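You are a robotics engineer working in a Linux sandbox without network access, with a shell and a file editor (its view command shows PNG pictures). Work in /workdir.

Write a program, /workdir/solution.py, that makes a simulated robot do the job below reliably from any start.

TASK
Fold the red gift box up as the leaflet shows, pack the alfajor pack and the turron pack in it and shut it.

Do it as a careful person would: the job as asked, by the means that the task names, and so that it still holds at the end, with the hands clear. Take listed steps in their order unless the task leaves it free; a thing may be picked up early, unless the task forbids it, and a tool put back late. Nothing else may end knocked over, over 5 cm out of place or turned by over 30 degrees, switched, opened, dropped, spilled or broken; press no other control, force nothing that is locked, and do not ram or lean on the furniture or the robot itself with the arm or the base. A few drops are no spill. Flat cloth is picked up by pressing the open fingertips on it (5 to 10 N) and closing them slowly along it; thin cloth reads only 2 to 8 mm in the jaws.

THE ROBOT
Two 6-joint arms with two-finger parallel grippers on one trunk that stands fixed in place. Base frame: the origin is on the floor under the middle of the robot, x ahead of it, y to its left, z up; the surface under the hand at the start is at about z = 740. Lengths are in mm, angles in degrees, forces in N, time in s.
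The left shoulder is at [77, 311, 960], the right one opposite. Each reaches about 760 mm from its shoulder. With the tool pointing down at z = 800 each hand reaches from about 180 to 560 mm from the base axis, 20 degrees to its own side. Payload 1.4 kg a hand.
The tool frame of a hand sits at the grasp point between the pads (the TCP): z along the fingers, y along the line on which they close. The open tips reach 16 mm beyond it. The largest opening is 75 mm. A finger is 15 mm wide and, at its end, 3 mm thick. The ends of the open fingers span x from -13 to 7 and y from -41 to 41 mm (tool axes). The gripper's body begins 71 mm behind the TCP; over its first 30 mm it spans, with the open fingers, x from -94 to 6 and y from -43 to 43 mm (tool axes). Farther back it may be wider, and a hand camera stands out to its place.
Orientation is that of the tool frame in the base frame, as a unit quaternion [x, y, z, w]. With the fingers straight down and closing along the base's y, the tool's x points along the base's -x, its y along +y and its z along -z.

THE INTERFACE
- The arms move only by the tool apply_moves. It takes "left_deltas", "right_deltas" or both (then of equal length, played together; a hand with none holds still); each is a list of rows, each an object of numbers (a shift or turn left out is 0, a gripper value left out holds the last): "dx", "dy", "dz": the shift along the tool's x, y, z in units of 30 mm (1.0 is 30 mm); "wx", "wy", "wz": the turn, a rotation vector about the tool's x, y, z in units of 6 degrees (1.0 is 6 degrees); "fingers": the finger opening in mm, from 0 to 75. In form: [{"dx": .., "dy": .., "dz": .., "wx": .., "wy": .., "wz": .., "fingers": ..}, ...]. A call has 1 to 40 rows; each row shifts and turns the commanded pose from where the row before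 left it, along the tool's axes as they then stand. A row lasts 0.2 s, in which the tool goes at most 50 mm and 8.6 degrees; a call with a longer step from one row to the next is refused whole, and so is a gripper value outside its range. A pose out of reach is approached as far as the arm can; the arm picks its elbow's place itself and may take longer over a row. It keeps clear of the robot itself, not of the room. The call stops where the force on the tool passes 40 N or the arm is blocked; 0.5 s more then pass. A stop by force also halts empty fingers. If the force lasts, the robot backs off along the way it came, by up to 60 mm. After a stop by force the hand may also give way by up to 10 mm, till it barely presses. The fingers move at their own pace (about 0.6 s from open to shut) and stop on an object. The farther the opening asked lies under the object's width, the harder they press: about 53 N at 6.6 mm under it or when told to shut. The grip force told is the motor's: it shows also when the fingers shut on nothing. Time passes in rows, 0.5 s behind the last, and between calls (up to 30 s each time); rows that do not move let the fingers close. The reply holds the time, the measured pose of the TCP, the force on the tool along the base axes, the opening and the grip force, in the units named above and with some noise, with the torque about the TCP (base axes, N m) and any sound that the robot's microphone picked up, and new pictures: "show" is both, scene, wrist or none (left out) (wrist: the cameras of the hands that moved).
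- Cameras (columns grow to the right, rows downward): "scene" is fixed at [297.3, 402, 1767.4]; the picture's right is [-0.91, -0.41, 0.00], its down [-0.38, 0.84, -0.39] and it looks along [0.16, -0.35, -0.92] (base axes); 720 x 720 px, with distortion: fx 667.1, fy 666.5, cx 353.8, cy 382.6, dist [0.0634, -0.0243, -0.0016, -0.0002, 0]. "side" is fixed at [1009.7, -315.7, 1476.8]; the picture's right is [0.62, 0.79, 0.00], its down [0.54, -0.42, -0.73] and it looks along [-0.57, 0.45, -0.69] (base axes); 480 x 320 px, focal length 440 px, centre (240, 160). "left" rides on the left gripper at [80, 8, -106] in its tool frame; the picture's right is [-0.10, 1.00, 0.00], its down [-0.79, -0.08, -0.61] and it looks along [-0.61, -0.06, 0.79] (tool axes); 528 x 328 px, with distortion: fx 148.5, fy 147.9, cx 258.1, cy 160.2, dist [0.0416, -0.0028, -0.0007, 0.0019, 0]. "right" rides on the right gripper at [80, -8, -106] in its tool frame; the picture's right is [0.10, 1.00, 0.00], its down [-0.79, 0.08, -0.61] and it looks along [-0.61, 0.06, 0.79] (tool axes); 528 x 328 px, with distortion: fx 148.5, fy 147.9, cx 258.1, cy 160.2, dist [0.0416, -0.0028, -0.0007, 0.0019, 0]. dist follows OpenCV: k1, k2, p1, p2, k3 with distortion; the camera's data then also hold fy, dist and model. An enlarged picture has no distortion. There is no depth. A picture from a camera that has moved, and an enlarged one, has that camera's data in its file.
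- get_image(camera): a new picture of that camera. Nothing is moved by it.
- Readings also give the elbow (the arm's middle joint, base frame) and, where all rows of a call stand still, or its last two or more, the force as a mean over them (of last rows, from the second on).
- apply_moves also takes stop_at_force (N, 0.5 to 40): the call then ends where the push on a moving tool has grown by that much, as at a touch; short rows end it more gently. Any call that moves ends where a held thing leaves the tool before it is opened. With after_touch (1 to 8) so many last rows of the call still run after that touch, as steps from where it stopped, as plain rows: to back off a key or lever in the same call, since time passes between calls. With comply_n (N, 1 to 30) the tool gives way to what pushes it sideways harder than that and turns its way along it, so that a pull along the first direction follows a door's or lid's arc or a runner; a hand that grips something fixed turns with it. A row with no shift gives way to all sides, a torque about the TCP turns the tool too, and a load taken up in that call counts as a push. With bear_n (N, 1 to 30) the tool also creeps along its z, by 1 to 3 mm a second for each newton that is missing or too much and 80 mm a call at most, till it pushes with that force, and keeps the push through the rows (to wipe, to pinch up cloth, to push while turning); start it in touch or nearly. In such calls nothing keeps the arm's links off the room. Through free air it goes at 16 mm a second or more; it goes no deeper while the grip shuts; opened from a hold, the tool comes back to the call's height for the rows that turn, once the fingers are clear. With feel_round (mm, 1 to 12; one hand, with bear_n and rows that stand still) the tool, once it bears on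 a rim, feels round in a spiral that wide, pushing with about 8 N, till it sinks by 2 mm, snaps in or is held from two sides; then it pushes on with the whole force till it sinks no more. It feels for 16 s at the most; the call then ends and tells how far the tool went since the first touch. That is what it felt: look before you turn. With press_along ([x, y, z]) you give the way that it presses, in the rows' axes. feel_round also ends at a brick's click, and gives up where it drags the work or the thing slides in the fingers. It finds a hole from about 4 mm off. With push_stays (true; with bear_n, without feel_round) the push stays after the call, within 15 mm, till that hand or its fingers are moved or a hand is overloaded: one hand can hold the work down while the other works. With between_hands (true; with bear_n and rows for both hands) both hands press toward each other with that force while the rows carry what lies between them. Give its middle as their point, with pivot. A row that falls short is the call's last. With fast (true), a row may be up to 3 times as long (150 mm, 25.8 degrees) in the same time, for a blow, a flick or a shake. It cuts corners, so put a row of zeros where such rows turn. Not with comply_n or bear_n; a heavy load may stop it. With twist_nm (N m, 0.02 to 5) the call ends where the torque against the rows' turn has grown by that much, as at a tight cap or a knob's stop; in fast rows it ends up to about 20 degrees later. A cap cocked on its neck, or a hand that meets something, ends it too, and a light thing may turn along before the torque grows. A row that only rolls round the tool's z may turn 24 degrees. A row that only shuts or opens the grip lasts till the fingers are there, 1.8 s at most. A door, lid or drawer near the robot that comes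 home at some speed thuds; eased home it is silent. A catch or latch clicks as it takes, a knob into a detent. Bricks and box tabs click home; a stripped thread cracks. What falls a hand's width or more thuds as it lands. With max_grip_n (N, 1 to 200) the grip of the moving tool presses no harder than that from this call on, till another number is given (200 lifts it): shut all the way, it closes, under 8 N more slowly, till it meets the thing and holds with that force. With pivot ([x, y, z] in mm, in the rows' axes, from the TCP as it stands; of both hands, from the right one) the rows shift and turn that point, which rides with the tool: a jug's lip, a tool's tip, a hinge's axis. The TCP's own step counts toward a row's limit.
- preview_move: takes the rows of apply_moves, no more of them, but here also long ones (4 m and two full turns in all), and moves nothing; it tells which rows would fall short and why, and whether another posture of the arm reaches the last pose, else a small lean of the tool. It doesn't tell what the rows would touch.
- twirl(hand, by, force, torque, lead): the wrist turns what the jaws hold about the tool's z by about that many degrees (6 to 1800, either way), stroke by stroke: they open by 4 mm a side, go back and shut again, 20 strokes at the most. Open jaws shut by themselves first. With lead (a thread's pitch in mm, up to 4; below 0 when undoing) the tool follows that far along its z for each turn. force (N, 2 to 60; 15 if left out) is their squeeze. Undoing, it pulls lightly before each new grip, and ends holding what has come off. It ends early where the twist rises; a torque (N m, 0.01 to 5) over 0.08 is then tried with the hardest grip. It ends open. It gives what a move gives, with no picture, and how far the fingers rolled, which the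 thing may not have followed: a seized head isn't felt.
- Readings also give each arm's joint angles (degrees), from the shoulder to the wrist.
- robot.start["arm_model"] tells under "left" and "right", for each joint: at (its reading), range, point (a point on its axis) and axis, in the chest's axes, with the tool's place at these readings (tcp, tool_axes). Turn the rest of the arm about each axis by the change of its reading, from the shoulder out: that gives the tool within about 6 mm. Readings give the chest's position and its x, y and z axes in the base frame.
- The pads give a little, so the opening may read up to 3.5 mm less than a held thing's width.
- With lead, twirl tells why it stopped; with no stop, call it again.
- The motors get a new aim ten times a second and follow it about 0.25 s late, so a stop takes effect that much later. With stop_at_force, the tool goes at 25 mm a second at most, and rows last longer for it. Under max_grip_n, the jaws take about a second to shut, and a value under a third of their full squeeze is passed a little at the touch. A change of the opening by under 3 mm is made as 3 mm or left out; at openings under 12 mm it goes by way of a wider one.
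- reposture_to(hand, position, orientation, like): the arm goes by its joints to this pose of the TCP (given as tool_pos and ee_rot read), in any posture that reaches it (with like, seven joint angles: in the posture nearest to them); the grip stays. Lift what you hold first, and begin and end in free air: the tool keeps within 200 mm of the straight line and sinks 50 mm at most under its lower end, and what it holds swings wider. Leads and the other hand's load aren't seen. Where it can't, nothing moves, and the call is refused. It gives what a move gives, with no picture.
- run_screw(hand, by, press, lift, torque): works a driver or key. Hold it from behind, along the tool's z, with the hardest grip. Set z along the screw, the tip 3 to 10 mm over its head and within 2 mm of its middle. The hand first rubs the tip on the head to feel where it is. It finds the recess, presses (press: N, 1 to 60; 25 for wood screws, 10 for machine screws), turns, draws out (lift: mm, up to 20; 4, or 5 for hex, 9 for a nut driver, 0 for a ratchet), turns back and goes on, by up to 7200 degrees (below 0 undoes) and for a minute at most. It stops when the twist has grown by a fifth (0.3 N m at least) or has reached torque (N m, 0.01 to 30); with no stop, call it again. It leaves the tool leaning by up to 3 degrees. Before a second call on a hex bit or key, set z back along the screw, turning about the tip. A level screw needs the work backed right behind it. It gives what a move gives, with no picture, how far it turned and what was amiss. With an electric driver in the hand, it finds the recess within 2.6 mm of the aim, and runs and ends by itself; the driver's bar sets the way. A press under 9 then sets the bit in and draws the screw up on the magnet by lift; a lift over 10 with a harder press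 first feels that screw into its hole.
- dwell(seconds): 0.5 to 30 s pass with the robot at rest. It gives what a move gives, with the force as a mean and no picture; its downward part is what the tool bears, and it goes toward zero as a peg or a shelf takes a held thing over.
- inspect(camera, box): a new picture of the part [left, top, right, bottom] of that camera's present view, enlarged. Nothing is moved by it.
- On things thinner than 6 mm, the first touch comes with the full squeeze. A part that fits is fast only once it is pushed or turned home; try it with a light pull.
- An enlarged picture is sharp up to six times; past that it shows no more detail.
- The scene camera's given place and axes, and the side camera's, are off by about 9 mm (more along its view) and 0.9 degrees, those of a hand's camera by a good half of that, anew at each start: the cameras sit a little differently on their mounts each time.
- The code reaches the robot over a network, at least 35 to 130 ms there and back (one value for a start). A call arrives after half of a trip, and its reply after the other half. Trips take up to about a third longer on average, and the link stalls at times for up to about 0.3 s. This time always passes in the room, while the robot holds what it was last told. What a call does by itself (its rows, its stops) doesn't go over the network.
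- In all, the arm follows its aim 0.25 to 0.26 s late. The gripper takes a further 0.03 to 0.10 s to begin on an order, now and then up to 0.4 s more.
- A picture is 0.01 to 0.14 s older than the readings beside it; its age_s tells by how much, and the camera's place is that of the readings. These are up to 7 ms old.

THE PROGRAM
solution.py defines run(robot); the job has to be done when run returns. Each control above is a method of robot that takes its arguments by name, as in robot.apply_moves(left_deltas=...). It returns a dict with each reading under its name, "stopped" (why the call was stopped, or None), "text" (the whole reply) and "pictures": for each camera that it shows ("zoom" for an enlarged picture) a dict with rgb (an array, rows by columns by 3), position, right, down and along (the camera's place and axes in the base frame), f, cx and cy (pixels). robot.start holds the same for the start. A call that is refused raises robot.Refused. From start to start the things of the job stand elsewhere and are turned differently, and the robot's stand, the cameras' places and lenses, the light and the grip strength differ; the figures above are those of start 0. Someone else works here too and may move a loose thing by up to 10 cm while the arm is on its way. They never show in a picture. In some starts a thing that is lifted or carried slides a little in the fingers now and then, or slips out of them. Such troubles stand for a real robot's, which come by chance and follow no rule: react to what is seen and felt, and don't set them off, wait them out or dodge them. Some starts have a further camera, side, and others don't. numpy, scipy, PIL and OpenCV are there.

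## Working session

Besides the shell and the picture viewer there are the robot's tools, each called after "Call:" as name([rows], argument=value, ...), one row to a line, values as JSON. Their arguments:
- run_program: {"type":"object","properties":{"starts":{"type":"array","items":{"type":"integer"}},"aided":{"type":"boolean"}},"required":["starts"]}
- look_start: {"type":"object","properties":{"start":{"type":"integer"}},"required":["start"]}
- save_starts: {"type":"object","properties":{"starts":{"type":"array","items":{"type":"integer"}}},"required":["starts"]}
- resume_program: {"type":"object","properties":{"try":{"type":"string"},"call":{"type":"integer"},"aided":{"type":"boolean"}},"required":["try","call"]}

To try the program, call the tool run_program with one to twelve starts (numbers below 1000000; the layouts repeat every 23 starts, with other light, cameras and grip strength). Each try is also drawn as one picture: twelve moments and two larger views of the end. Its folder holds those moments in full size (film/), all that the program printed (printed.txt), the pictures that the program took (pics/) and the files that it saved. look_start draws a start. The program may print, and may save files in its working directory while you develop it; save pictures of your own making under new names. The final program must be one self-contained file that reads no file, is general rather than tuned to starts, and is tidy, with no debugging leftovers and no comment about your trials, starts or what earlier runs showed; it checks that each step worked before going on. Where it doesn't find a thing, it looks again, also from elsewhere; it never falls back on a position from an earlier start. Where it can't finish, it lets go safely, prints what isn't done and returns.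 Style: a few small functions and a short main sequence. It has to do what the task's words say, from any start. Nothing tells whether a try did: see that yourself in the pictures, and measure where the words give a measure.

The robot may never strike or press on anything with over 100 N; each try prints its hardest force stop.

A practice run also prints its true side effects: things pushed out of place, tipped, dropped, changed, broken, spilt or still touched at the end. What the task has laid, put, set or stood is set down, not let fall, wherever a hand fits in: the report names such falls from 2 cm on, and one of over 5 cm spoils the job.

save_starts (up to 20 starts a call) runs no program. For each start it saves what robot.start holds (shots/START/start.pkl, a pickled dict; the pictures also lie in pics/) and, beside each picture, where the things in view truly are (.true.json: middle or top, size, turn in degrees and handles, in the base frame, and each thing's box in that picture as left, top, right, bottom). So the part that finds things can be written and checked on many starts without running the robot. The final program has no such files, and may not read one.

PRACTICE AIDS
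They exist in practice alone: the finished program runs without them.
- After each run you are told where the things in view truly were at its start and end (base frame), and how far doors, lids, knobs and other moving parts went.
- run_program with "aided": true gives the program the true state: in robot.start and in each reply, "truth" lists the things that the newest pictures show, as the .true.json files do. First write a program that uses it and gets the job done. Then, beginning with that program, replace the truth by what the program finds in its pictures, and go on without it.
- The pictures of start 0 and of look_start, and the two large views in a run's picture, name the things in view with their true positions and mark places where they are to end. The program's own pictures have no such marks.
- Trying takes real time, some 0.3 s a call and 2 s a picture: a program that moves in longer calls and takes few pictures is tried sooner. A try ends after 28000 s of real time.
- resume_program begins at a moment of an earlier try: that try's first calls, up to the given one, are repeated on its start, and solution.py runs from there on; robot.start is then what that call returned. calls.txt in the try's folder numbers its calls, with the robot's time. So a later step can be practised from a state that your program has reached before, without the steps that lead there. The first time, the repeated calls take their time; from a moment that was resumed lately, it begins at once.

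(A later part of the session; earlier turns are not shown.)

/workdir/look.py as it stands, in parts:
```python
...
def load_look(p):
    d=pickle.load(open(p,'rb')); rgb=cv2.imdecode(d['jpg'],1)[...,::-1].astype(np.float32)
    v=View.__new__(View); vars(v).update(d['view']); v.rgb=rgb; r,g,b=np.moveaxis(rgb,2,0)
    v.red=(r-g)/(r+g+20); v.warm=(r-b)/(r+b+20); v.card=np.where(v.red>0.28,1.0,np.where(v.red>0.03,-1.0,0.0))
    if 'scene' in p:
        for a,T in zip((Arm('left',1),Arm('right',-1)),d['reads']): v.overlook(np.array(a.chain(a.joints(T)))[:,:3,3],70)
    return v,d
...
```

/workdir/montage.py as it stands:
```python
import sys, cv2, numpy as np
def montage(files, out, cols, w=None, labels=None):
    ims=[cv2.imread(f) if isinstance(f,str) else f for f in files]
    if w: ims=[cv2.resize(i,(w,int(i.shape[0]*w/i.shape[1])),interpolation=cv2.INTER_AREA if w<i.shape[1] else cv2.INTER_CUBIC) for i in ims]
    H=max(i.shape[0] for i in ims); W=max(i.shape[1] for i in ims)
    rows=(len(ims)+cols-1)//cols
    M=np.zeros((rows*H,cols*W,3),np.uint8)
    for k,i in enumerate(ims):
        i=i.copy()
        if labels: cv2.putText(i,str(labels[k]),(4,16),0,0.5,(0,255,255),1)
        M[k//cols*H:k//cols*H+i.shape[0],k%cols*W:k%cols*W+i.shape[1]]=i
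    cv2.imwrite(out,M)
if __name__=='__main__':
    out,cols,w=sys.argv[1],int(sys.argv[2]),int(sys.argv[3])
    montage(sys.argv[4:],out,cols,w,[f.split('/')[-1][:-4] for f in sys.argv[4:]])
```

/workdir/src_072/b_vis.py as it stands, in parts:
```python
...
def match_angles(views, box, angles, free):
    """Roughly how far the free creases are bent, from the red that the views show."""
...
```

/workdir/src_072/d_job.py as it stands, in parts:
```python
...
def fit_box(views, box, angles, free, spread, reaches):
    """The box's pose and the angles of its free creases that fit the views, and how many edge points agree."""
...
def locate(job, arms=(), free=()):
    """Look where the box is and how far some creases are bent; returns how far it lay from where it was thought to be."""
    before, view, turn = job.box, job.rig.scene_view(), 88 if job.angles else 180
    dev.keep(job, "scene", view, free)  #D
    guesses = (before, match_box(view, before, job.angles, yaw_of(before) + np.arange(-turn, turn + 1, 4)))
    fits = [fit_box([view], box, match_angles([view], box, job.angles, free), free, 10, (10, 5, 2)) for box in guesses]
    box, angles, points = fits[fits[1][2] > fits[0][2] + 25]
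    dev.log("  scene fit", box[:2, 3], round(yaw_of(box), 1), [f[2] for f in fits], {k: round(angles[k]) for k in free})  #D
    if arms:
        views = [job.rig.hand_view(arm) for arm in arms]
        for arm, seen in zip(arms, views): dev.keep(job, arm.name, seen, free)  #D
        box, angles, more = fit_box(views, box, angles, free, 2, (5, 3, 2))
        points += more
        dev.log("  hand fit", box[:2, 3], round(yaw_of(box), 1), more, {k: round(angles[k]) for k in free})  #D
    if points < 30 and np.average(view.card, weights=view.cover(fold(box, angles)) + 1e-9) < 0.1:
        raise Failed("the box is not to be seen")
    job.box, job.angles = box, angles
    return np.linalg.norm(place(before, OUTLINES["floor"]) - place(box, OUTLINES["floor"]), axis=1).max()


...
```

```bash
cd /workdir && cat src/f_pack.py src/g_lid.py src/z_main.py; cat build.py; cat dev.py
```

```text
# ---------------------------------------------------------------- packing

PACK_TOP = [*product(range(-52, 53, 8), range(-24, 25, 8), [0])]
NUDGES = [(0, 0, 0)] + [(far * cos(way), far * sin(way), 0) for far in (25, 45) for way in (90, 270, 45, 135, 225, 315, 0, 180)]


def in_box(job, top):
    return (abs(place(inv(job.box), top[:3, 3])[:2]) < (90, 57)).all()


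def overlooking(job, spot):
    """A pose from which the right hand's camera sees a spot in the box or on the table."""
    if in_box(job, spot):
        return Goal(job.box @ tool((0, -8, 113), (-sin(20), 0, -cos(20)), -X), 0)
    return viewpoint(job.rig.right, spot[:3, 3] + 48 * Z, 10, 0, 0)


def find_pack(job, name):
    """A pack's top, as the scene camera has it, or else the right hand's camera from over the box and from places over the table."""
    rig, arm = job.rig, job.rig.right
    score, top = find_label(rig.scene_view(), name, MID_TABLE, 380)
    dev.packs()  #D
    dev.log("  scene label", name, round(score, 2), top[:3, 3], round(yaw_of(top)))  #D
    for spot in [job.box] + [on_table(x, y, 0) for y in (-90, -210, -330) for x in (500, 390)]:
        if score < SEEN:
            go(job, {arm: overlooking(job, spot)})
            view = rig.hand_view(arm)
            score, top = max((settle_label(view, name, raised(spot, height), 160) for height in (23, 35, 47)), key=itemgetter(0))
            dev.log("  hand label", name, round(score, 2), top[:3, 3], round(yaw_of(top)), np.degrees(top[2, :2]))  #D
    if score < SEEN:
        raise Failed(f"the {name} is not to be seen")
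    return top


def astride(top, fingers, lift=0, ahead=0):
    """The fingers on both sides of a pack whose top has this pose, pointing down and along its x."""
    return Goal(top @ tool((ahead - 2, 0, lift - 14.5), (sin(38), 0, -cos(38)), X), fingers)


def grip_room(job, top, others=()):
    """The room that the right arm's joints have, or that its hand has beside the box and other packs, when it takes a pack."""
    things = cKDTree(np.concatenate([card_points(job), *(place(other, PACK_TOP) for other in others)]))
    gap = things.query(place(astride(top, 72).pose, HAND))[0].min()
    return min(job.rig.right.room([astride(top, 72), astride(top, 72, 65, 5)]) + 5, gap - 14)


def nudge(job, top, target):
    """Slide a pack under the shut fingertips."""
    drag = 4.5 * unit((target - top)[:3, 3])
    job.rig.move({job.rig.right: [astride(top, 0, 50), astride(top, 0, 20), astride(top, 0, 18)._replace(force=-8 * Z),
                                  astride(target, 0, 18)._replace(force=drag - 8 * Z), astride(target, 0, 22), astride(target, 0, 60)]}, 12)


def grasp(job, top, fingers):
    """Go down on both sides of a pack and grip it. Returns whether it is held; if it is not, the hand has risen again."""
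    rig, arm = job.rig, job.rig.right
    if in_box(job, top):
        go(job, {arm: astride(top, fingers, 65)})
    rig.move({arm: [astride(top, fingers, lift) for lift in (30, 0, 0)]})
    high = place(inv(top) @ arm.true(force=arm.force), TIP)[2] + 14.5
    if high < 10:
        rig.move({arm: [astride(top, 0, max(high, 0))]}, max_grip_n=20)
    if not 43 < arm.opening < 52:
        rig.move({arm: [astride(top, fingers, lift) for lift in (high, 65)]}, holding=False, max_grip_n=200)
    return 43 < arm.opening < 52


def pick_pack(job, name):
    """Grip a pack where a close look has it, after sliding it clear if the fingers have no room there; returns its top."""
    rig, arm = job.rig, job.rig.right
    top = find_pack(job, name)
    for lift in (65, 80, 65, 90, 55, 80, 65):
        top = max((top, top @ pose(turn=180 * Z)), key=lambda way: grip_room(job, way))
        boxed = in_box(job, top)
        go(job, {arm: overlooking(job, top) if boxed else within_reach(arm, (astride(top, 72, lift, ahead) for ahead in (-10, 5, 20)), 3)})
        view = rig.hand_view(arm)
        score, seen = settle_label(view, name, top, 110)
        dev.log("  close label", name, round(score, 2), seen[:3, 3], round(yaw_of(seen)), np.degrees(seen[2, :2]))  #D
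        if score < SEEN:
            park(job, arm)
            top = find_pack(job, name)
            continue
        top, before = seen @ pose(turn=180 * Z * (seen[:3, 0] @ top[:3, 0] < 0)), top
        others = [other for match, other in (find_label(view, label, top, 110) for label in LABELS if label != name) if match > SEEN - 0.1]
        free = first_good((top @ pose(by) for by in NUDGES), lambda way: grip_room(job, way, others), 0)
        dev.log("  room", round(grip_room(job, top, others), 1), len(others), (free - top)[:2, 3])  #D
        if np.linalg.norm(step(before, top), axis=1).max() > 20:
            continue
        if not boxed and not is_near(top, free, 1):
            nudge(job, top, free)
            top = free
        elif grasp(job, top, 58 if boxed else 72):
            return top
    raise Failed(f"the {name} cannot be gripped")


def packed(job, x):
    """Whether something hides the red floor at this place, where the walls let the scene camera look in."""
    view = job.rig.scene_view()
    eye = place(inv(job.box), view.pose[:3, 3])
    spots = np.array([*product(range(x - 16, x + 17, 4), range(-40, 51, 5), [CARD + 20])], float)
    at_rim = spots + (eye - spots) * 45 / (eye[2] - CARD - 20)
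    spots = spots[(abs(at_rim[:, :2]) < (82, 54)).all(1)]
    dev.log("  packed", len(spots), np.percentile(sample(view.warm, view.project(place(job.box, spots))), (25, 50, 75)) * 100)  #D
    return np.median(sample(view.warm, view.project(place(job.box, spots)))) < 0.33


def put_pack(job, name, x):
    """Lay the pack across the box with its end against the back wall, which leaves room for the flap at the front."""
    rig, arm = job.rig, job.rig.right

    def at(x, y, height, fingers=None):
        return astride(job.box @ pose((x, y, CARD + 20), 90 * Z), fingers, height)

    bring_to(job, station(job, 65, 115))
    top = pick_pack(job, name)
    way_back = [astride(top, 0, lift) for lift in (40, 5, 0)]
    try:
        rig.move({arm: way_back[:1]})
        locate(job, [], job.loose)
        if not in_box(job, top):
            way_back.insert(0, at(170, -15, 85))
            rig.move({arm: [way_back[0], at(x, -5, 85)]})
            way_back.insert(0, at(x, -5, 85))
            locate(job, [arm], job.loose)
            rig.move({arm: [at(x, 0, 80), at(x, 8, 73)]}, 15)
        rig.move({arm: [at(x, 8, 45), at(x, 14, 20), at(x, 13, -1)]}, 15)
    except rig.troubles:
        if 43 < arm.opening < 52:
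            rig.move({arm: way_back})
        raise
    rig.move({arm: [at(x, 13, -1, 55), at(x, 13, -1), at(x, 3, 85), at(170, -50, 100)]}, holding=False, max_grip_n=200)
    park(job, arm)
    locate(job, [], job.loose)
    if not packed(job, x):
        raise Failed(f"the {name} is not in its place in the box")


def pack_alfajor(job):
    put_pack(job, "alfajor", -31)


def pack_turron(job):
    put_pack(job, "turron", 31)


# ---------------------------------------------------------------- the lid

def panel_at(job, panel, angle, lid=0):
    return fold(job.box, {**job.angles, "lid": lid, panel: angle})[panel]


def fold_flap(job):
    arm = job.rig.right

    def on_flap(angle, fingers=0, back=0):
        return Goal(panel_at(job, "flap", angle) @ tool((48 + back, 269, CARD / 2), -X, Y), fingers)

    bring_to(job, station(job, 65, 115))
    hover(job, lambda: {arm: on_flap(0, 50)}, 55, [arm])
    job.rig.move({arm: [Goal(raised(on_flap(0).pose, 45)), on_flap(0, 50), on_flap(0)]})
    if arm.opening < 1:
        raise Failed("the flap is not between the fingers")
    crease(job, arm, [*map(on_flap, range(13, 119, 15))], [on_flap(95), on_flap(68), on_flap(68, 24), on_flap(68, 24, 50)], 7)
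    let_go(job, arm, 35)
    job.angles["flap"] = 65


def fold_wings(job):
    """Both at once, so that the box is not turned; they go past the right angle in turns, to keep the wrists apart."""
    rig = job.rig

    def on_wing(arm, angle, fingers=0, lift=0, slope=16):
        s = outward(arm)
        grip = tool((s * 113, 190, CARD / 2), (-s * cos(slope), -sin(slope), 0), Y)
        return Goal(panel_at(job, arm.name + " wing", angle) @ pose(lift * Y) @ grip, fingers)

    def both(*stages, **options):
        rig.move({arm: [on_wing(arm, *stage) for stage in stages] for arm in rig.arms}, **options)

    bring_to(job, station(job, 65, 115), 16)
    hover(job, lambda: {arm: on_wing(arm, 0, 44, 0, 38) for arm in rig.arms}, 60, rig.arms)
    both((0, 44, 50, 38), (0, 44, 0, 38))
    both((0, 0, 0, 38), max_grip_n=15)
    if min(arm.opening for arm in rig.arms) < 1:
        raise Failed("a wing is not between the fingers")
    both((15, 0, 0, 31), (30, 0, 0, 24), (45, 0, 0, 19), (60,), (78,))
    for ahead in rig.arms:
        rig.move({arm: [on_wing(arm, angle if arm is ahead else 184 - angle) for angle in (92, 106)] for arm in rig.arms})
        dev.zoom(job.rig, job.box[:3, 3], 200)  #D
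        rig.wait(4)
    both((75,), (60,), (60, 20), (60, 20, 55, 25), max_grip_n=200)
    job.angles.update({"left wing": 60, "right wing": 60})


def lead_wings_in(job):
    """With a fingertip of each hand behind the lid and the other on a wing, tip the lid till the wings are between the side walls."""
    rig = job.rig

    def fork(arm, out, gap, fingers, lid=0, lift=0):
        s = outward(arm)
        lagging = panel_at(job, "lid", lid) @ about((0, 204, 0), min(0, 48 - lid) * X)
        return Goal(lagging @ tool((s * out, 204 + lift, fingers / 2 - gap), (-s * cos(33), -sin(33), 0), Y), fingers)

    def forks(*stages):
        rig.move({arm: [fork(arm, *stage) for stage in stages] for arm in rig.arms}, 12, holding=False)

    hover(job, lambda: {arm: fork(arm, 126, 8, 47) for arm in rig.arms}, 45, rig.arms)
    forks((126, 8, 47, 0, 30), (126, 8, 47), (93, 7, 47), (69, 4, 38))
    dev.zoom(job.rig, job.box[:3, 3], 200)  #D
    forks(*((69, 0, 34, lid) for lid in range(9, 46, 9)), (71, 0, 30, 54), (73, 0, 27, 61), (74, 0, 26, 68))
    dev.zoom(job.rig, job.box[:3, 3], 200)  #D
    rig.wait(6)
    forks((73, 0, 27, 58), (71, 4, 34, 46), (105, 8, 42, 42), (115, 8, 42, 25, 70))
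    job.angles.update({"lid": 38, "left wing": 87, "right wing": 87})
    job.loose = []
    dev.zoom(job.rig, job.box[:3, 3], 200)  #D


def side_look(job):
    """Measure the lid, which the right hand's camera sees in profile, and its flap."""
    rig, free = job.rig, ["lid", "flap"]
    locate(job)
    go(job, {rig.right: Goal(job.box @ tool((190, 0, 110), (-cos(28), 0.3, -sin(28)), Z), 75)})
    views = [rig.hand_view(rig.right), rig.scene_view()]
    for _ in range(2):
        job.angles = match_angles(views, job.box, job.angles, free)
    job.box, job.angles, points = fit_box(views, job.box, job.angles, free, 4, (7, 4, 2))
    dev.log("  side look", points, {k: round(job.angles[k]) for k in free})  #D


def shut_lid(job):
    """The left hand backs the box. One finger of the right bends the flap in; the other brings the lid down and presses it home."""
    rig = job.rig
    left, right = rig.arms

    def backing(gap, lift=0):
        return Goal(job.box @ tool((0, 66.5 + gap, 36 + lift), (sin(62), 0, -cos(62)), Y), 0)

    def fork(lid, flap, reach, on_lid=0, on_flap=3, gap=0):
        behind, ahead = pushing(lid - gap, np.interp(flap, (45, 100), (88, 76)), 0, on_lid), pushing(lid + flap, reach, 0, on_flap)
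        tip = np.array(ahead[:2]) + 114.8 * np.array([cos(lid), sin(lid)])
        rise, run = tip - behind[:2]
        span = np.hypot(rise, run) - 4
        return Touch(*tip, max(0, np.degrees(np.arctan2(-rise, run))), np.add(behind.force, ahead.force), span, -span / 2 - 2)

    def on_lid(lid, fingers, force):
        return pushing(lid, 76, 6, force)._replace(fingers=fingers, aside=fingers / 2 + 2)

    def plan():
        lid, back = job.angles["lid"], min(job.angles["lid"] - 2, 44)
        return across(job, right, "lid", -10, [
            [fork(lid, 45, 50, 0, 0, 3), *(fork(*stage) for stage in np.linspace((lid, 60, 51, 0, 2, 3), (back, 126, 46, 0, 3, 1), 7))],
            [fork(*stage) for stage in np.linspace((back + 5, 126, 45, 1.5), (71, 122, 36, 1.5), 7)],
            [fork(73, 106, 30, 1.5, 0), on_lid(75, 50, 2), on_lid(75, 75, 2), on_lid(84, 75, 4), on_lid(92, 75, 9)]], 48)

    side_look(job)
    go(job, {left: backing(30, 50)})
    rig.move({left: [backing(30), backing(10), backing(-6)]}, 15)
    hover(job, lambda: {right: plan()[0][0]}, 30, [right])
    bend, tuck, shut = plan()
    rig.move({right: bend}, 10, holding=False)
    dev.snap(job.rig, "right")  #D
    rig.move({right: tuck[:5]}, SLOW, holding=False)  #D
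    dev.snap(job.rig, "right")  #D
    tuck = tuck[5:]  #D
    rig.move({right: tuck}, SLOW, holding=False)
    dev.snap(job.rig, "right")  #D
    rig.move({right: shut}, SLOW, holding=False)
    rig.move({left: [backing(30), backing(40, 70)]})
    rig.wait(4)
    let_go(job, right, 60)
    job.angles.update(lid=90, flap=90)
    park(job, left)
    side_look(job)
    park(job, right)
    dev.zoom(job.rig, job.box[:3, 3], 200)  #D
    if job.angles["lid"] < 77:
        raise Failed("the lid is not shut")


# ---------------------------------------------------------------- the job

def clear_hands(job):
    """Open the hands, draw them back along their fingers and park them, as far as each of these can be done."""
    rig = job.rig
    with suppress(*rig.troubles):
        rig.move({arm: [Goal(arm.true(), min(75, arm.opening + 15))] for arm in rig.arms}, holding=False, max_grip_n=200)
    for arm in rig.arms:
        with suppress(*rig.troubles):
            rig.move({arm: within_reach(arm, [[Goal(arm.true() @ pose(-back * Z))] for back in (60, 30, 0)], 1)}, holding=False)
        with suppress(*rig.troubles):
            park(job, arm)


def attempt(job, action, tries=4):
    """Do a step, and begin it anew if it goes wrong. Returns what went wrong last, if it never worked."""
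    for again in range(tries):
        try:
            if again and job.box is not None:
                locate(job, [], job.loose)
            return action(job)
        except job.rig.troubles as trouble:
            dev.log("FAILED", action.__name__, trouble)  #D
            reason = str(trouble)
            if action.__name__ not in dev.retry: return reason  #D
            clear_hands(job)
    return reason


def run(robot):
    robot = dev.wrap(robot)  #D
    job = Job(robot)
    steps = [("finding the box", survey),
             ("calibrating the arms", learn_arms),
             ("loosening the front wall", loosen_front),
             ("loosening the tuck flap", loosen_flap),
             ("raising the back wall", raise_back_wall),
             ("raising the front wall", raise_front_wall),
             ("folding the left ears", fold_left_ears),
             ("folding the right ears", fold_right_ears),
             ("closing the right side", close_right_side),
             ("closing the left side", close_left_side),
             ("packing the alfajor", pack_alfajor),
             ("packing the turron", pack_turron),
             ("folding the tuck flap", fold_flap),
             ("folding the wings", fold_wings),
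             ("leading the wings in", lead_wings_in),
             ("shutting the lid", shut_lid)]
    steps = dev.begin(job, [(f.__name__, f) for _, f in steps])  #D
    for done, (name, action) in enumerate(steps):
        dev.save(name, job)  #D
        trouble = attempt(job, action)
        if trouble:
            print(f"Stopped while {name}: {trouble}. Not done: {', '.join(name for name, _ in steps[done:])}.")
            return
    dev.save("end", job)  #D
"""build.py [final] [last=<step name>] [state.pkl ...]"""
import sys,glob
args=sys.argv[1:]
src=''.join(open(f).read() for f in sorted(glob.glob('src/*.py')))
if 'final' in args:
    out=''.join(l for l in src.splitlines(True) if not l.rstrip().endswith('#D'))
else:
    last=next((a[5:] for a in args if a.startswith('last=')),None)
    states=[open(a,'rb').read() for a in args if a.endswith('.pkl')]
    retry=next((a[6:] for a in args if a.startswith('retry=')),'loosen_front loosen_flap')
    if retry=='all': retry=' '.join(l[4:].split('(')[0] for l in src.splitlines() if l.startswith('def '))
    first=next((a[6:] for a in args if a.startswith('first=')),None)
    drop=next((eval(a[5:]) for a in args if a.startswith('drop=')),None)
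    out=f'LOCKLOG={"locklog" in args}\n'+f'DROP={drop!r}\nFIRST={first!r}\n'+f'RETRY={retry!r}\nLAST={last!r}\nSTATES={states!r}\n'+open('dev.py').read()+src
open('solution.py','w').write(out); compile(out,'solution.py','exec'); print(len(out.splitlines()),'lines')
# dev-only helper, pasted in front of the program by build.py
import json as _json, pickle as _pickle, time as _time, numpy as _np
_np.set_printoptions(precision=1,suppress=True,linewidth=220)
def short(k): return k.replace(' wall','').replace('wall ','').replace('left ','L').replace('right ','R').replace('front ear','Fe').replace('back ear','Be').replace('lid wing','wing').replace('tuck ','')
class Dev:
    def __init__(s):
        s.f=open('log.txt','w'); s.calls=0; s.truth={}; s.clock=0; s.n=0; s.retry=RETRY; s.left={}; s.step=''
    def log(s,*a): print(f'[{s.calls} {s.clock:.0f}s]',*a,file=s.f,flush=True)
    def wrap(s,robot):
        class W:
            start=robot.start; Refused=robot.Refused
            def __getattr__(w,n):
                def f(**kw):
                    cut=s.cut(kw) if DROP and n=='apply_moves' else None
                    r=getattr(robot,n)(**kw)
                    if cut: r=dict(r,stopped=f'stopped in row {cut}: the held thing left the tool (FORCED)'); s.log('!! forced drop',s.step,cut)
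                    pass; s.calls+=1; s.clock=r.get('clock',s.clock)
                    for t in r.get('truth') or []: s.truth[t['name'].replace('red gift box ','')]=dict(t,call=s.calls)
                    for l in r['text'].split('\n'):
                        if any(k in l for k in('short','stopped','sound','click','heard','thud')): s.log('!!',l[:230])
                    return r
                return f
        return W()
    def cut(s,kw):
        if not s.step.startswith('pack') or 'right_deltas' not in kw: return
        rows=kw['right_deltas']
        if s.step not in s.left: s.left[s.step]=int(_np.random.default_rng(int(s.clock*1000)).integers(*DROP))
        import inspect
        if s.left[s.step]<0 or inspect.stack()[3].function!='put_pack' or 'max_grip_n' in kw: return
        k=s.left[s.step]; s.left[s.step]-=len(rows)
        if k<len(rows):
            kw['right_deltas']=rows[:k+1]+[dict(rows[min(k+1,len(rows)-1)],fingers=56.),dict(dx=0,fingers=56.)]; return k+1
    def moved(s,rig,paths,reply):
        for arm in paths:
            T=arm.true(force=arm.force); g=paths[arm][-1].pose
            s.log('   ',arm.name[0].upper(),'tip',place(T,(1,0,16)),'off',place(T,(1,0,16))-place(g,(1,0,16)),'F',arm.force,'w',arm.opening,'g',round(reply[arm.name+'_grasp_force']))
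    def saw(s,reply):
        T={k:t for k,t in s.truth.items() if t['call']==s.calls}
        if T and any(abs(t.get('now',0))>0.9 for t in T.values()):
            b=T.get('red gift box')
            s.log('    truth',(b['centre'],b['yaw'],b['tilt']) if b else '',' '.join(f"{short(k)}={t['now']:.0f}" for k,t in sorted(T.items()) if abs(t.get('now',0))>1.9))
    def packs(s):
        for k,t in s.truth.items():
            if ('alfajor' in k or 'turron' in k) and t['call']==s.calls: s.log('    truth',k,t.get('centre') or t.get('top'),t.get('yaw'),t.get('tilt'))
    def keep(s,job,cam,v,free):
        d={k:x for k,x in vars(v).items() if k not in('rgb','red','warm','card')}
        _pickle.dump(dict(view=d,jpg=cv2.imencode('.jpg',v.rgb[...,::-1].astype('uint8'),[cv2.IMWRITE_JPEG_QUALITY,97,cv2.IMWRITE_JPEG_SAMPLING_FACTOR,0x111111])[1],box=job.box,angles=job.angles,free=list(free),reads=[a.read for a in job.rig.arms],tools=[a.true() for a in job.rig.arms],truth=s.truth,step=s.step),open(f'look_{s.calls:03d}_{cam}.pkl','wb'))
    def lock(s,rig,arm):
        if not LOCKLOG: return
        t={x['name'].replace('red gift box ',''):x.get('now') for x in rig.robot.get_image(camera='left').get('truth') or []}
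        o,tp,i=(t.get(arm.name+k,_np.nan) for k in(' outer wall',' wall top',' inner wall'))
        a=_np.radians(_np.cumsum([o-90,tp,i])); L=_np.array([65.1,6.8,62.9])
        s.log(f"      lock {o} {tp} {i} u {L@_np.sin(a):.2f} z {1.5+L@_np.cos(a):.2f} walls {t.get('front wall')} {t.get('back wall')}")
        if tp>79.6: rig.clicks=max(rig.clicks,2+2*(arm is rig.left))
    def snap(s,rig,*cams):
        for c in cams: s.saw(rig.robot.get_image(camera=c))
    def zoom(s,rig,point,mm=160,cam='scene'):
        if cam not in rig.robot.start['pictures'] and cam not in s.cams: return
        v=s.cams[cam]; u,w=v.project(point); h=v.focal[0]*mm/_np.linalg.norm(point-v.pose[:3,3]); H,W=v.red.shape
        s.saw(rig.robot.inspect(camera=cam,box=[int(max(0,u-h)),int(max(0,w-h)),int(min(W,u+h)),int(min(H,w+h))]))
    def save(s,name,job):
        rig=job.rig; s.step=name
        st=dict(calls=s.calls,name=name,clicks=rig.clicks,scene=rig.scene_pose,arms=[{k:v for k,v in vars(a).items()} for a in rig.arms],job={k:v for k,v in vars(job).items() if k!='rig'},
                cams={k:{a:b for a,b in vars(v).items() if a not in('rgb','red','warm','card')}|{'shape':v.red.shape} for k,v in s.cams.items()})
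        _pickle.dump(st,open(f'state_{name}.pkl','wb')); s.log('=== state before',name,'call',s.calls)
    def begin(s,job,steps):
        rig=job.rig; r=rig.robot.start
        s.cams={k:View(p) for k,p in (r.get('pictures') or {}).items() if k in('scene','side')}
        first=0
        if r['clock']>1:
            key=_np.r_[r['left_tool_pos'],r['right_tool_pos']]
            st=min((_pickle.loads(b) for b in STATES),key=lambda t:_np.linalg.norm(_np.r_[t['arms'][0]['read'][:3,3],t['arms'][1]['read'][:3,3]]-key))
            rig.scene_pose=st['scene']; rig.clicks=st.get('clicks',2*(st['name']=='close_left_side')); s.calls=st['calls']
            for a,d in zip(rig.arms,st['arms']):
                vars(a).update(d)
                if 'drops' in d: a.drop=_np.median(a.__dict__.pop('drops') or [0])
            vars(job).update(st['job']); first=[n for n,_ in steps].index(FIRST or st['name'])
            for k,d in st['cams'].items():
                v=View.__new__(View); vars(v).update(d); v.red=_np.zeros(d['shape']); s.cams[k]=v
        last=[n for n,_ in steps].index(LAST)+1 if LAST else len(steps)
        return steps[first:last]
dev=Dev()
```

```bash
cd /workdir && export OMP_NUM_THREADS=1 && ls runs | tail -30 && cat lg.sh ov.sh sides.py && for d in runs/072_*; do echo $d; grep -E "state before" $d/log.txt | awk '{printf "%s:%s ", $6, $8} END {print ""}'; done
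```

```text
059_start115
059_start116
059_start117
059_start118
059_start119
059_start120
060_start97
061_start97
062_start112
063_start97
064_start97
065_start116
066_start97
067_start97
068_start97
069_start97
070_start97
071_start97
072_start121
072_start122
072_start123
072_start124
072_start125
072_start126
072_start134
072_start140
072_start141
072_start142
072_start143
072_start158
#!/bin/bash
# lg.sh <run glob, e.g. 050_start6> [from step] [to step]   (V=grep -v pattern, W=width, KEEP=x)
d=$(ls -d /workdir/runs/*$1 | tail -1); echo $d $(date +%T)
awk -v a="${2:-.}" -v b="${3:-NEVER}" '/=== state before/{ if($0~b && on) exit; if($0~a) on=1 } on' $d/log.txt | grep -v -E "${V:-^$}" | sed -E "s/  */ /g; s/ (LBe|LFe|RBe|RFe|Linner|Louter|Ltop|Rinner|Router|Rtop|back|front)=(8[7-9]|9[0-2])${KEEP}//g; s/\[ /[/g" | cut -c1-${W:-230}
#!/bin/bash
# ov.sh <run no>: failures and sounds per start
for d in /workdir/runs/$1*; do echo "${d##*/}: $(grep -E "FAILED|!!| room |before end" $d/log.txt | grep -v "click, click" | sed -E 's/=== state before //; s/ call [0-9]+//; s/ \(the readings.*//; s/the commanded pose.*//; s/  +/ /g' | cut -c1-130 | tr '\n' ';')"; done
import sys,glob,re
for st,s in(('close_right_side','R'),('close_left_side','L')):
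  print(st)
  for d in sorted(sum((glob.glob(f'runs/{r}*') for r in sys.argv[1:]),[])):
    L=open(d+'/log.txt').read()
    m=re.search(f'before {st}(.*?)(=== state|$)',L,re.S)
    if not m: continue
    ls=m[1].split('FAILED close_right_side the tabs')[0].split('FAILED close_left_side the tabs')[0].split('\n')
    k=next((i for i,l in enumerate(ls) if f'{s} tip' in l and re.search(r'w 4[5-9]',l) and float(re.search(r'tip \[ *\S+ +\S+ +([\d.]+)',l)[1])<815 and i>10 and ' 0.0' not in l[-6:]),None)
    if k is None: continue
    out=[]; g=lambda l,n:(re.search(f' {n}=(-?\\d+)',l) or [0,'?'])[1]
    F=None
    for l in ls[k:]:
        if 'truth' in l: out.append('/'.join(g(l,s+n) for n in('outer','top','inner'))+(f"(f{g(l,'front')} b{g(l,'back')})" if s=='R' and len(out) in(0,2) else ''))
        elif 'click' in l: out.append('CLICK')
        elif f'{s} tip' in l:
            v=[float(x) for x in re.search(r'F \[(.*?)\]',l)[1].split()]
            if out and out[-1]=='CLICK': out[-1]+=f'{v[0]:.0f},{v[1]:.0f},{v[2]:.0f}'
    print(' ',d[5:].replace('start',''),' '.join(out))
runs/072_start121
survey:0 learn_arms:3 loosen_front:35 loosen_flap:129 raise_back_wall:140 raise_front_wall:158 fold_left_ears:171 fold_right_ears:202 close_right_side:224 close_left_side:291 pack_alfajor:334 pack_turron:351 fold_flap:368 fold_wings:378 lead_wings_in:403 shut_lid:414 end:440 
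runs/072_start122
survey:0 learn_arms:3 loosen_front:35 loosen_flap:61 raise_back_wall:72 raise_front_wall:90 fold_left_ears:103 fold_right_ears:134 close_right_side:156 close_left_side:217 pack_alfajor:251 pack_turron:268 fold_flap:285 fold_wings:295 lead_wings_in:320 shut_lid:331 end:357 
runs/072_start123
survey:0 learn_arms:3 loosen_front:35 loosen_flap:66 raise_back_wall:77 raise_front_wall:95 fold_left_ears:108 fold_right_ears:139 close_right_side:161 close_left_side:216 
runs/072_start124
survey:0 learn_arms:3 loosen_front:35 loosen_flap:108 raise_back_wall:119 raise_front_wall:137 fold_left_ears:150 fold_right_ears:181 close_right_side:203 close_left_side:252 pack_alfajor:277 pack_turron:294 fold_flap:311 fold_wings:321 lead_wings_in:336 shut_lid:347 end:373 
runs/072_start125
survey:0 learn_arms:3 loosen_front:35 loosen_flap:57 raise_back_wall:79 raise_front_wall:97 fold_left_ears:110 fold_right_ears:141 close_right_side:163 close_left_side:226 pack_alfajor:249 pack_turron:266 fold_flap:293 fold_wings:303 lead_wings_in:318 shut_lid:329 end:355 
runs/072_start126
survey:0 learn_arms:3 loosen_front:35 loosen_flap:115 raise_back_wall:126 raise_front_wall:144 fold_left_ears:157 fold_right_ears:188 close_right_side:210 close_left_side:287 pack_alfajor:310 pack_turron:332 
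runs/072_start134
survey:0 learn_arms:3 loosen_front:35 loosen_flap:88 raise_back_wall:99 raise_front_wall:117 fold_left_ears:130 fold_right_ears:161 close_right_side:183 close_left_side:244 pack_alfajor:269 pack_turron:286 fold_flap:303 fold_wings:313 lead_wings_in:328 shut_lid:339 end:365 
runs/072_start140
survey:0 learn_arms:3 loosen_front:35 loosen_flap:120 raise_back_wall:131 raise_front_wall:149 fold_left_ears:162 fold_right_ears:193 close_right_side:215 close_left_side:276 pack_alfajor:310 pack_turron:327 fold_flap:348 fold_wings:358 lead_wings_in:373 shut_lid:384 end:410 
runs/072_start141
survey:0 learn_arms:3 loosen_front:35 loosen_flap:88 raise_back_wall:111 raise_front_wall:129 fold_left_ears:142 fold_right_ears:173 close_right_side:195 close_left_side:275 pack_alfajor:300 pack_turron:317 fold_flap:334 fold_wings:344 lead_wings_in:369 shut_lid:380 end:406 
runs/072_start142
survey:0 learn_arms:3 loosen_front:35 loosen_flap:66 raise_back_wall:97 raise_front_wall:115 fold_left_ears:128 fold_right_ears:159 close_right_side:181 close_left_side:248 pack_alfajor:282 pack_turron:299 fold_flap:316 fold_wings:326 lead_wings_in:351 shut_lid:362 end:388 
runs/072_start143
survey:0 learn_arms:3 loosen_front:35 loosen_flap:102 raise_back_wall:113 raise_front_wall:131 fold_left_ears:144 fold_right_ears:175 close_right_side:197 close_left_side:286 pack_alfajor:311 pack_turron:343 fold_flap:360 fold_wings:380 lead_wings_in:405 shut_lid:416 end:442 
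runs/072_start158
survey:0 learn_arms:3 loosen_front:35 loosen_flap:145 raise_back_wall:178 raise_front_wall:196 fold_left_ears:209 fold_right_ears:240 close_right_side:262 close_left_side:323 pack_alfajor:348 pack_turron:365 fold_flap:382 fold_wings:392 lead_wings_in:407 shut_lid:418 end:444 
```

```bash
cd /workdir && for d in runs/056_* runs/058_* runs/072_*; do echo -n "$(basename $d) "; grep -E -B3 "(scene|hand) fit.*outer" $d/log.txt | grep -E -o "[LR]outer=[0-9]+|(scene|hand) fit|'(left|right) outer': -?[0-9]+" | tr '\n' ' ' | sed -e "s/'right outer': /r/g; s/'left outer': /l/g; s/scene fit/S/g; s/hand fit/H/g; s/outer//g"; echo; done
```

```text
056_start1 R=57 R=28 S r29 L=60 R=90 L=30 R=90 S l23 
056_start11 R=58 R=29 S r29 L=60 R=90 L=29 R=90 S l28 
056_start13 R=57 R=28 S r27 L=61 R=90 L=30 R=90 S l29 L=90 R=90 L=90 R=90 S l80 
056_start15 
056_start2 R=59 R=29 S r29 L=59 R=90 L=27 R=90 S l24 
056_start22 R=55 R=27 S r27 L=60 R=90 L=27 R=90 S l25 
056_start3 R=60 R=30 S r28 L=60 R=90 L=29 R=90 S l27 
056_start4 R=60 R=29 S r29 L=59 R=90 L=26 R=90 S l27 
058_start100 R=59 R=29 S r28 L=59 R=90 L=29 R=90 S l27 
058_start101 R=59 R=29 S r30 L=59 R=90 L=28 R=90 S l28 
058_start102 R=58 R=29 S r29 L=60 R=90 L=28 R=90 S l24 
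058_start104 R=60 R=29 S r29 L=59 R=90 L=29 R=90 S l24 
058_start106 R=59 R=29 S r29 L=60 R=90 L=28 R=90 S l29 
058_start107 R=59 R=29 S r30 L=59 R=90 L=28 R=90 S l26 
058_start108 R=59 R=29 S r28 L=60 R=90 L=28 R=90 S l24 
058_start110 R=59 R=29 S r29 L=59 R=90 L=28 R=90 S l17 L=28 R=90 L=26 R=90 S l9 L=59 R=90 L=29 R=90 S l20 L=60 R=90 L=31 R=90 S l24 
058_start92 R=59 R=29 S r29 L=60 R=90 L=29 R=90 S l25 
058_start97 R=59 R=29 S r3 R=60 R=31 S r30 R=60 R=50 S r77 L=60 R=90 L=29 R=90 S l27 
058_start98 R=58 R=28 S r29 L=60 R=90 L=29 R=90 S l26 L=90 R=90 L=90 R=90 S l92 
058_start99 R=59 R=29 S r29 L=60 R=90 L=29 R=90 S l27 
072_start121 R=27 S r27 R=27 H r28 L=28 R=90 S l25 L=28 R=90 L=28 R=90 H l29 
072_start122 R=28 S r28 R=28 H r30 L=29 R=90 S l30 L=29 R=90 L=29 R=90 H l31 
072_start123 R=29 S r29 R=29 H r31 L=29 R=90 S l13 L=29 R=90 L=29 R=90 H l18 
072_start124 R=29 S r29 R=29 H r30 L=28 R=90 S l35 L=28 R=90 L=28 R=90 H l31 
072_start125 R=29 S r28 R=29 H r30 L=29 R=90 S l26 L=29 R=90 L=29 R=90 H l30 
072_start126 R=27 S r23 R=27 H r23 L=30 R=90 S l29 L=30 R=90 L=30 R=90 H l31 
072_start134 R=28 S r27 R=28 H r29 L=26 R=90 S l35 L=26 R=90 L=26 R=90 H l28 
072_start140 R=27 S r28 R=27 H r29 L=28 R=90 S l27 L=28 R=90 L=28 R=90 H l29 
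072_start141 R=28 S r26 R=28 H r30 L=28 R=90 S l28 L=28 R=90 L=28 R=90 H l30 
072_start142 R=29 S r28 R=29 H r29 L=28 R=90 S l38 L=28 R=90 L=28 R=90 H l32 
072_start143 R=27 S r26 R=27 H r28 L=29 R=90 S l35 L=29 R=90 L=29 R=90 H l30 
072_start158 R=28 S r28 R=28 H r30 L=26 R=90 S l25 L=26 R=90 L=26 R=90 H l28 
```

```bash
cd /workdir && cat look.py load.py; ls runs/072_start123 | head -80 | tr '\n' ' '; ./lg.sh 072_start123 close_left_side
```

```text
"""look.py run call[_cam] ... : montage of kept looks with the model drawn"""
exec(open('load.py').read())
import sys
def load_look(p):
    d=pickle.load(open(p,'rb')); rgb=cv2.imdecode(d['jpg'],1)[...,::-1].astype(np.float32)
    v=View.__new__(View); vars(v).update(d['view']); v.rgb=rgb; r,g,b=np.moveaxis(rgb,2,0)
    v.red=(r-g)/(r+g+20); v.warm=(r-b)/(r+b+20); v.card=np.where(v.red>0.28,1.0,np.where(v.red>0.03,-1.0,0.0))
    if 'scene' in p:
        for a,T in zip((Arm('left',1),Arm('right',-1)),d['reads']): v.overlook(np.array(a.chain(a.joints(T)))[:,:3,3],70)
    return v,d
def draw(v,box,angles,col=(0,255,0),im=None):
    im=np.ascontiguousarray(v.rgb[...,::-1].astype(np.uint8)) if im is None else im
    for n,F in fold(box,angles).items():
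        if n: cv2.polylines(im,[np.int32(v.project(place(F,np.linspace(OUTLINES[n],np.roll(OUTLINES[n],-1,0),5,axis=1).reshape(-1,3))).clip(-3000,3000))],True,col,1)
    return im
if __name__=='__main__' and sys.argv[0].endswith('look.py'):
    ims=[]; run=None
    for a in sys.argv[1:]:
        if 'start' in a: run=a; continue
        for p in sorted(glob.glob(f'runs/{run}/look_{int(a):03d}_*.pkl')):
            v,d=load_look(p); im=draw(v,d['box'],d['angles'])
            if 'scene' in p:
                c=v.project(d['box'][:3,3]); h=int(v.focal[0]*380/np.linalg.norm(d['box'][:3,3]-v.pose[:3,3])); im=cv2.copyMakeBorder(im,500,500,500,500,0)[int(c[1])+500-h:int(c[1])+500+h,int(c[0])+500-h:int(c[0])+500+h]; im=cv2.resize(im,(528,528))
            im=cv2.copyMakeBorder(im,0,528-im.shape[0],0,0,0); cv2.putText(im,p[5:-4],(4,14),0,0.5,(255,255,0),1); ims.append(im)
    n=min(3,len(ims)); ims+=[ims[0]*0]*(-len(ims)%n)
    cv2.imwrite('/tmp/m.png',np.vstack([np.hstack(ims[i:i+n]) for i in range(0,len(ims),n)]))
import glob,pickle,json,time
_src=''.join(open(f).read() for f in sorted(glob.glob('/workdir/src/*.py')))
class _Dev:
    def log(s,*a): print(*a)
    def __getattr__(s,n): return lambda *a,**k: None
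dev=_Dev()
exec(_src)
np.set_printoptions(precision=1,suppress=True,linewidth=220)
from montage import montage
def loadpic(p):
    c=json.load(open(p+'.json')); c['rgb']=cv2.imread(p+'.png')[:,:,::-1].copy(); return c
calls.txt film film.png log.txt look_019_scene.pkl look_035_scene.pkl look_036_scene.pkl look_038_scene.pkl look_045_scene.pkl look_047_scene.pkl look_054_scene.pkl look_057_scene.pkl look_058_left.pkl look_068_scene.pkl look_069_left.pkl look_079_scene.pkl look_094_scene.pkl look_106_scene.pkl look_109_scene.pkl look_112_scene.pkl look_113_left.pkl look_121_scene.pkl look_122_left.pkl look_137_scene.pkl look_138_left.pkl look_140_scene.pkl look_142_scene.pkl look_143_right.pkl look_158_scene.pkl look_159_right.pkl look_162_scene.pkl look_169_scene.pkl look_170_left.pkl look_177_scene.pkl look_178_right.pkl look_218_scene.pkl look_219_left.pkl look_226_scene.pkl look_228_left.pkl look_228_right.pkl pics printed.txt solution.py state_close_left_side.pkl state_close_right_side.pkl state_fold_left_ears.pkl state_fold_right_ears.pkl state_learn_arms.pkl state_loosen_flap.pkl state_loosen_front.pkl state_raise_back_wall.pkl state_raise_front_wall.pkl state_survey.pkl /workdir/runs/072_start123 06:45:15
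[216 365s] === state before close_left_side call 216
[217 367s] L tip [377.2 153.8 828.7] off [1.5 -1.4 1.2] F [1.7 -1.1 -1.1] w 53.9 g 0
[218 367s] truth ([444.0, 119.0, 741.0], -86.0, 0) LBe=76 LFe=80
[218 367s] scene fit [436.9 135.8] -85.3 [279, 279] {}
[219 367s] truth ([444.0, 119.0, 741.0], -86.0, 0) LBe=76 LFe=80
[219 367s] hand fit [437. 135.] -84.6 104 {}
[220 370s] L tip [375.3 152.5 772.9] off [-0.1 -0.8 0.4] F [0.1 -0.8 -0.4] w 2.2 g 53
[221 375s] L tip [369.2 145.4 819.1] off [1. -0.9 2.9] F [0.1 1.2 4.8] w 2.2 g 53
[222 375s] truth ([441.0, 98.0, 822.0], -85.0, 60) LBe=86 Louter=60
[224 383s] L tip [332.5 80.5 839.5] off [-0.1 0.3 -0.9] F [-0.5 0.9 0.5] w 30.1 g 0
[225 387s] L tip [405.5 306.1 793.1] off [-0.5 1.5 1.4] F [0. -0.1 0.1] w 0.0 g 40
[225 387s] R tip [432.3 -24. 831.9] off [1.4 1.5 1.9] F [-0.9 -1.3 0. ] w 39.6 g 0
[226 387s] truth ([444.0, 51.0, 741.0], -85.0, 0) Louter=29
[226 387s] scene fit [432.9 66.4] -85.5 [151, 155] {'left outer': 13}
[227 387s] truth ([444.0, 51.0, 741.0], -85.0, 0) Louter=29
[228 387s] truth ([444.0, 51.0, 741.0], -85.0, 0) Louter=29
[228 387s] hand fit [439.9 66.8] -85.3 145 {'left outer': 18}
[228 387s] FAILED close_left_side the left side wall does not stand off the table
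```

```bash
cd /workdir && export OMP_NUM_THREADS=1 && python3 look.py 072_start123 226 228
```

```text
(no output)
```

View /tmp/m.png

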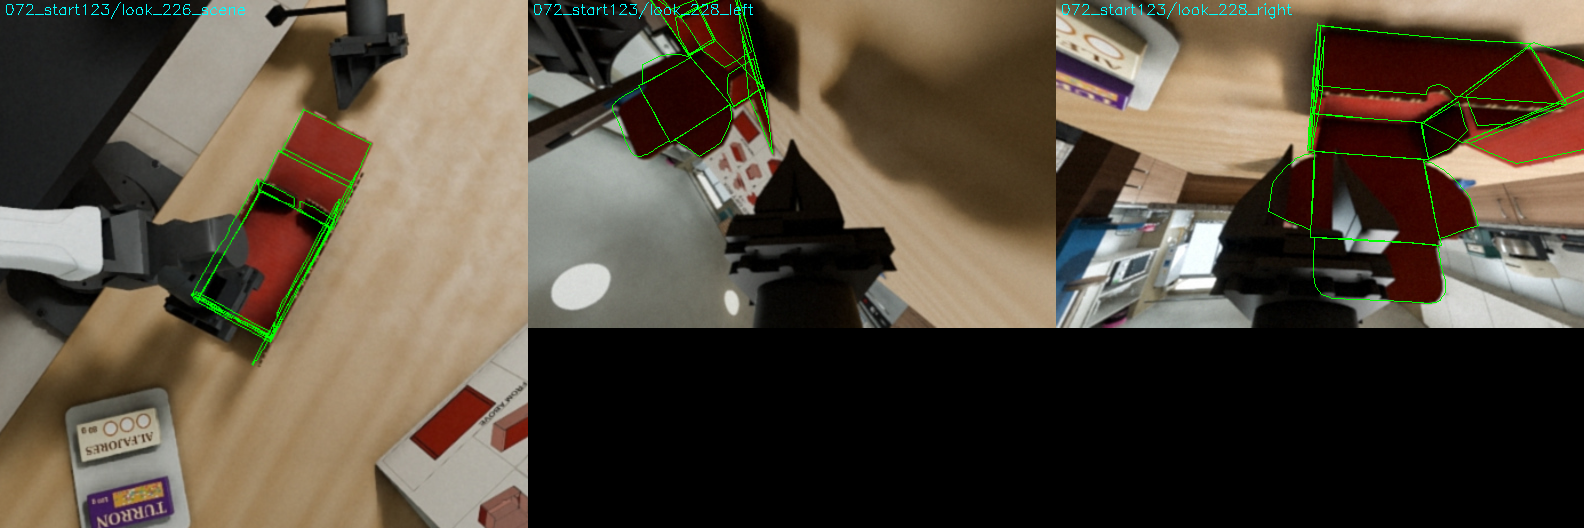

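```bash
cd /workdir && export OMP_NUM_THREADS=1 && nproc && cat > t72.py <<'E'
exec(open('look.py').read().split("if __name__")[0])
import re,collections
from multiprocessing import Pool
def tname(k): 
    return {'back':'back wall','front':'front wall','lid':'lid','flap':'tuck flap'}.get(k,k.replace('outer','outer wall'))
def one(a):
    run,call=a
    ps=sorted(glob.glob(f'{run}/look_{call:03d}_*.pkl')); 
    L=[load_look(p) for p in ps]; d=L[0][1]
    if not d['free']: return
    sc=max(int(re.search(r'look_(\d+)',p)[1]) for p in glob.glob(f'{run}/look_*_scene.pkl') if int(re.search(r'look_(\d+)',p)[1])<call)
    v,ds=load_look(f'{run}/look_{sc:03d}_scene.pkl'); free=d['free']
    prior=ds['angles']; before=ds['box']
    box,ang,pts=fit_box([v],before,match_angles([v],before,prior,free),free,10,(10,5,2))
    views=[l[0] for l in L]
    A=fit_box(views,box,ang,free,2,(5,3,2))
    B=fit_box(views,box,prior,free,2,(5,3,2))
    C=fit_box(views,box,match_angles(views,box,ang,free),free,2,(5,3,2))
    tr=[d['truth'].get(tname(k),{}).get('now') for k in free]
    f=lambda R:f"{[round(R[1][k]) for k in free]} {R[2]} {R[0][:2,3]}"
    return f"{run[5:]} {call} {d['step']} truth {[t and round(t) for t in tr]} scene {[round(ang[k]) for k in free]} | A {f(A)} | B {f(B)} | C {f(C)}"
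jobs=sorted({(p.split('/look_')[0],int(re.search(r'look_(\d+)',p)[1])) for p in glob.glob('runs/072*/look_*.pkl') if 'scene' not in p})
with Pool(4) as P: R=[r for r in P.map(one,jobs) if r]
open('/tmp/t72.txt','w').write('\n'.join(R))
E
time python3 t72.py; wc -l /tmp/t72.txt; grep close_left /tmp/t72.txt | cut -c1-230
```

```text
1
152 /tmp/t72.txt
072_start121 303 close_left_side truth [28] scene [25] | A [29] 146 [439.6  71.1] | B [29] 155 [439.6  71. ] | C [29] 156 [439.6  71.1]
072_start122 229 close_left_side truth [29] scene [30] | A [31] 216 [438.7  67.6] | B [31] 216 [438.7  67.7] | C [31] 216 [438.7  67.6]
072_start123 228 close_left_side truth [29] scene [14] | A [19] 155 [439.9  66.5] | B [29] 198 [439.7  66.6] | C [29] 192 [439.7  66.7]
072_start124 264 close_left_side truth [28] scene [34] | A [30] 213 [440.1  67.3] | B [30] 222 [440.3  67. ] | C [30] 208 [440.1  67.4]
072_start125 238 close_left_side truth [29] scene [26] | A [30] 194 [436.7  66.6] | B [30] 184 [436.7  66.6] | C [30] 188 [436.7  66.6]
072_start126 299 close_left_side truth [30] scene [29] | A [31] 160 [425.9  68.7] | B [31] 160 [425.9  68.7] | C [31] 160 [425.9  68.7]
072_start134 256 close_left_side truth [26] scene [35] | A [28] 168 [437.7  63.9] | B [28] 178 [437.7  63.4] | C [28] 171 [437.8  63.8]
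072_start140 288 close_left_side truth [28] scene [28] | A [29] 190 [445.8  66.5] | B [29] 186 [445.8  66.6] | C [29] 188 [445.8  66.5]
072_start141 287 close_left_side truth [28] scene [28] | A [32] 124 [435.8 137.1] | B [30] 127 [435.9 137.1] | C [30] 129 [436.  137.1]
072_start142 260 close_left_side truth [28] scene [38] | A [30] 164 [440.6  81.9] | B [28] 193 [440.7  81.8] | C [28] 192 [440.7  81.9]
072_start143 298 close_left_side truth [29] scene [35] | A [30] 222 [437.6  65.9] | B [30] 214 [437.6  66.1] | C [30] 216 [437.6  65.9]
072_start158 335 close_left_side truth [26] scene [25] | A [28] 153 [439.5  66.8] | B [28] 159 [439.5  66.7] | C [28] 158 [439.5  66.7]
real	1m6.782s
user	2m8.313s
sys	0m1.248s
```

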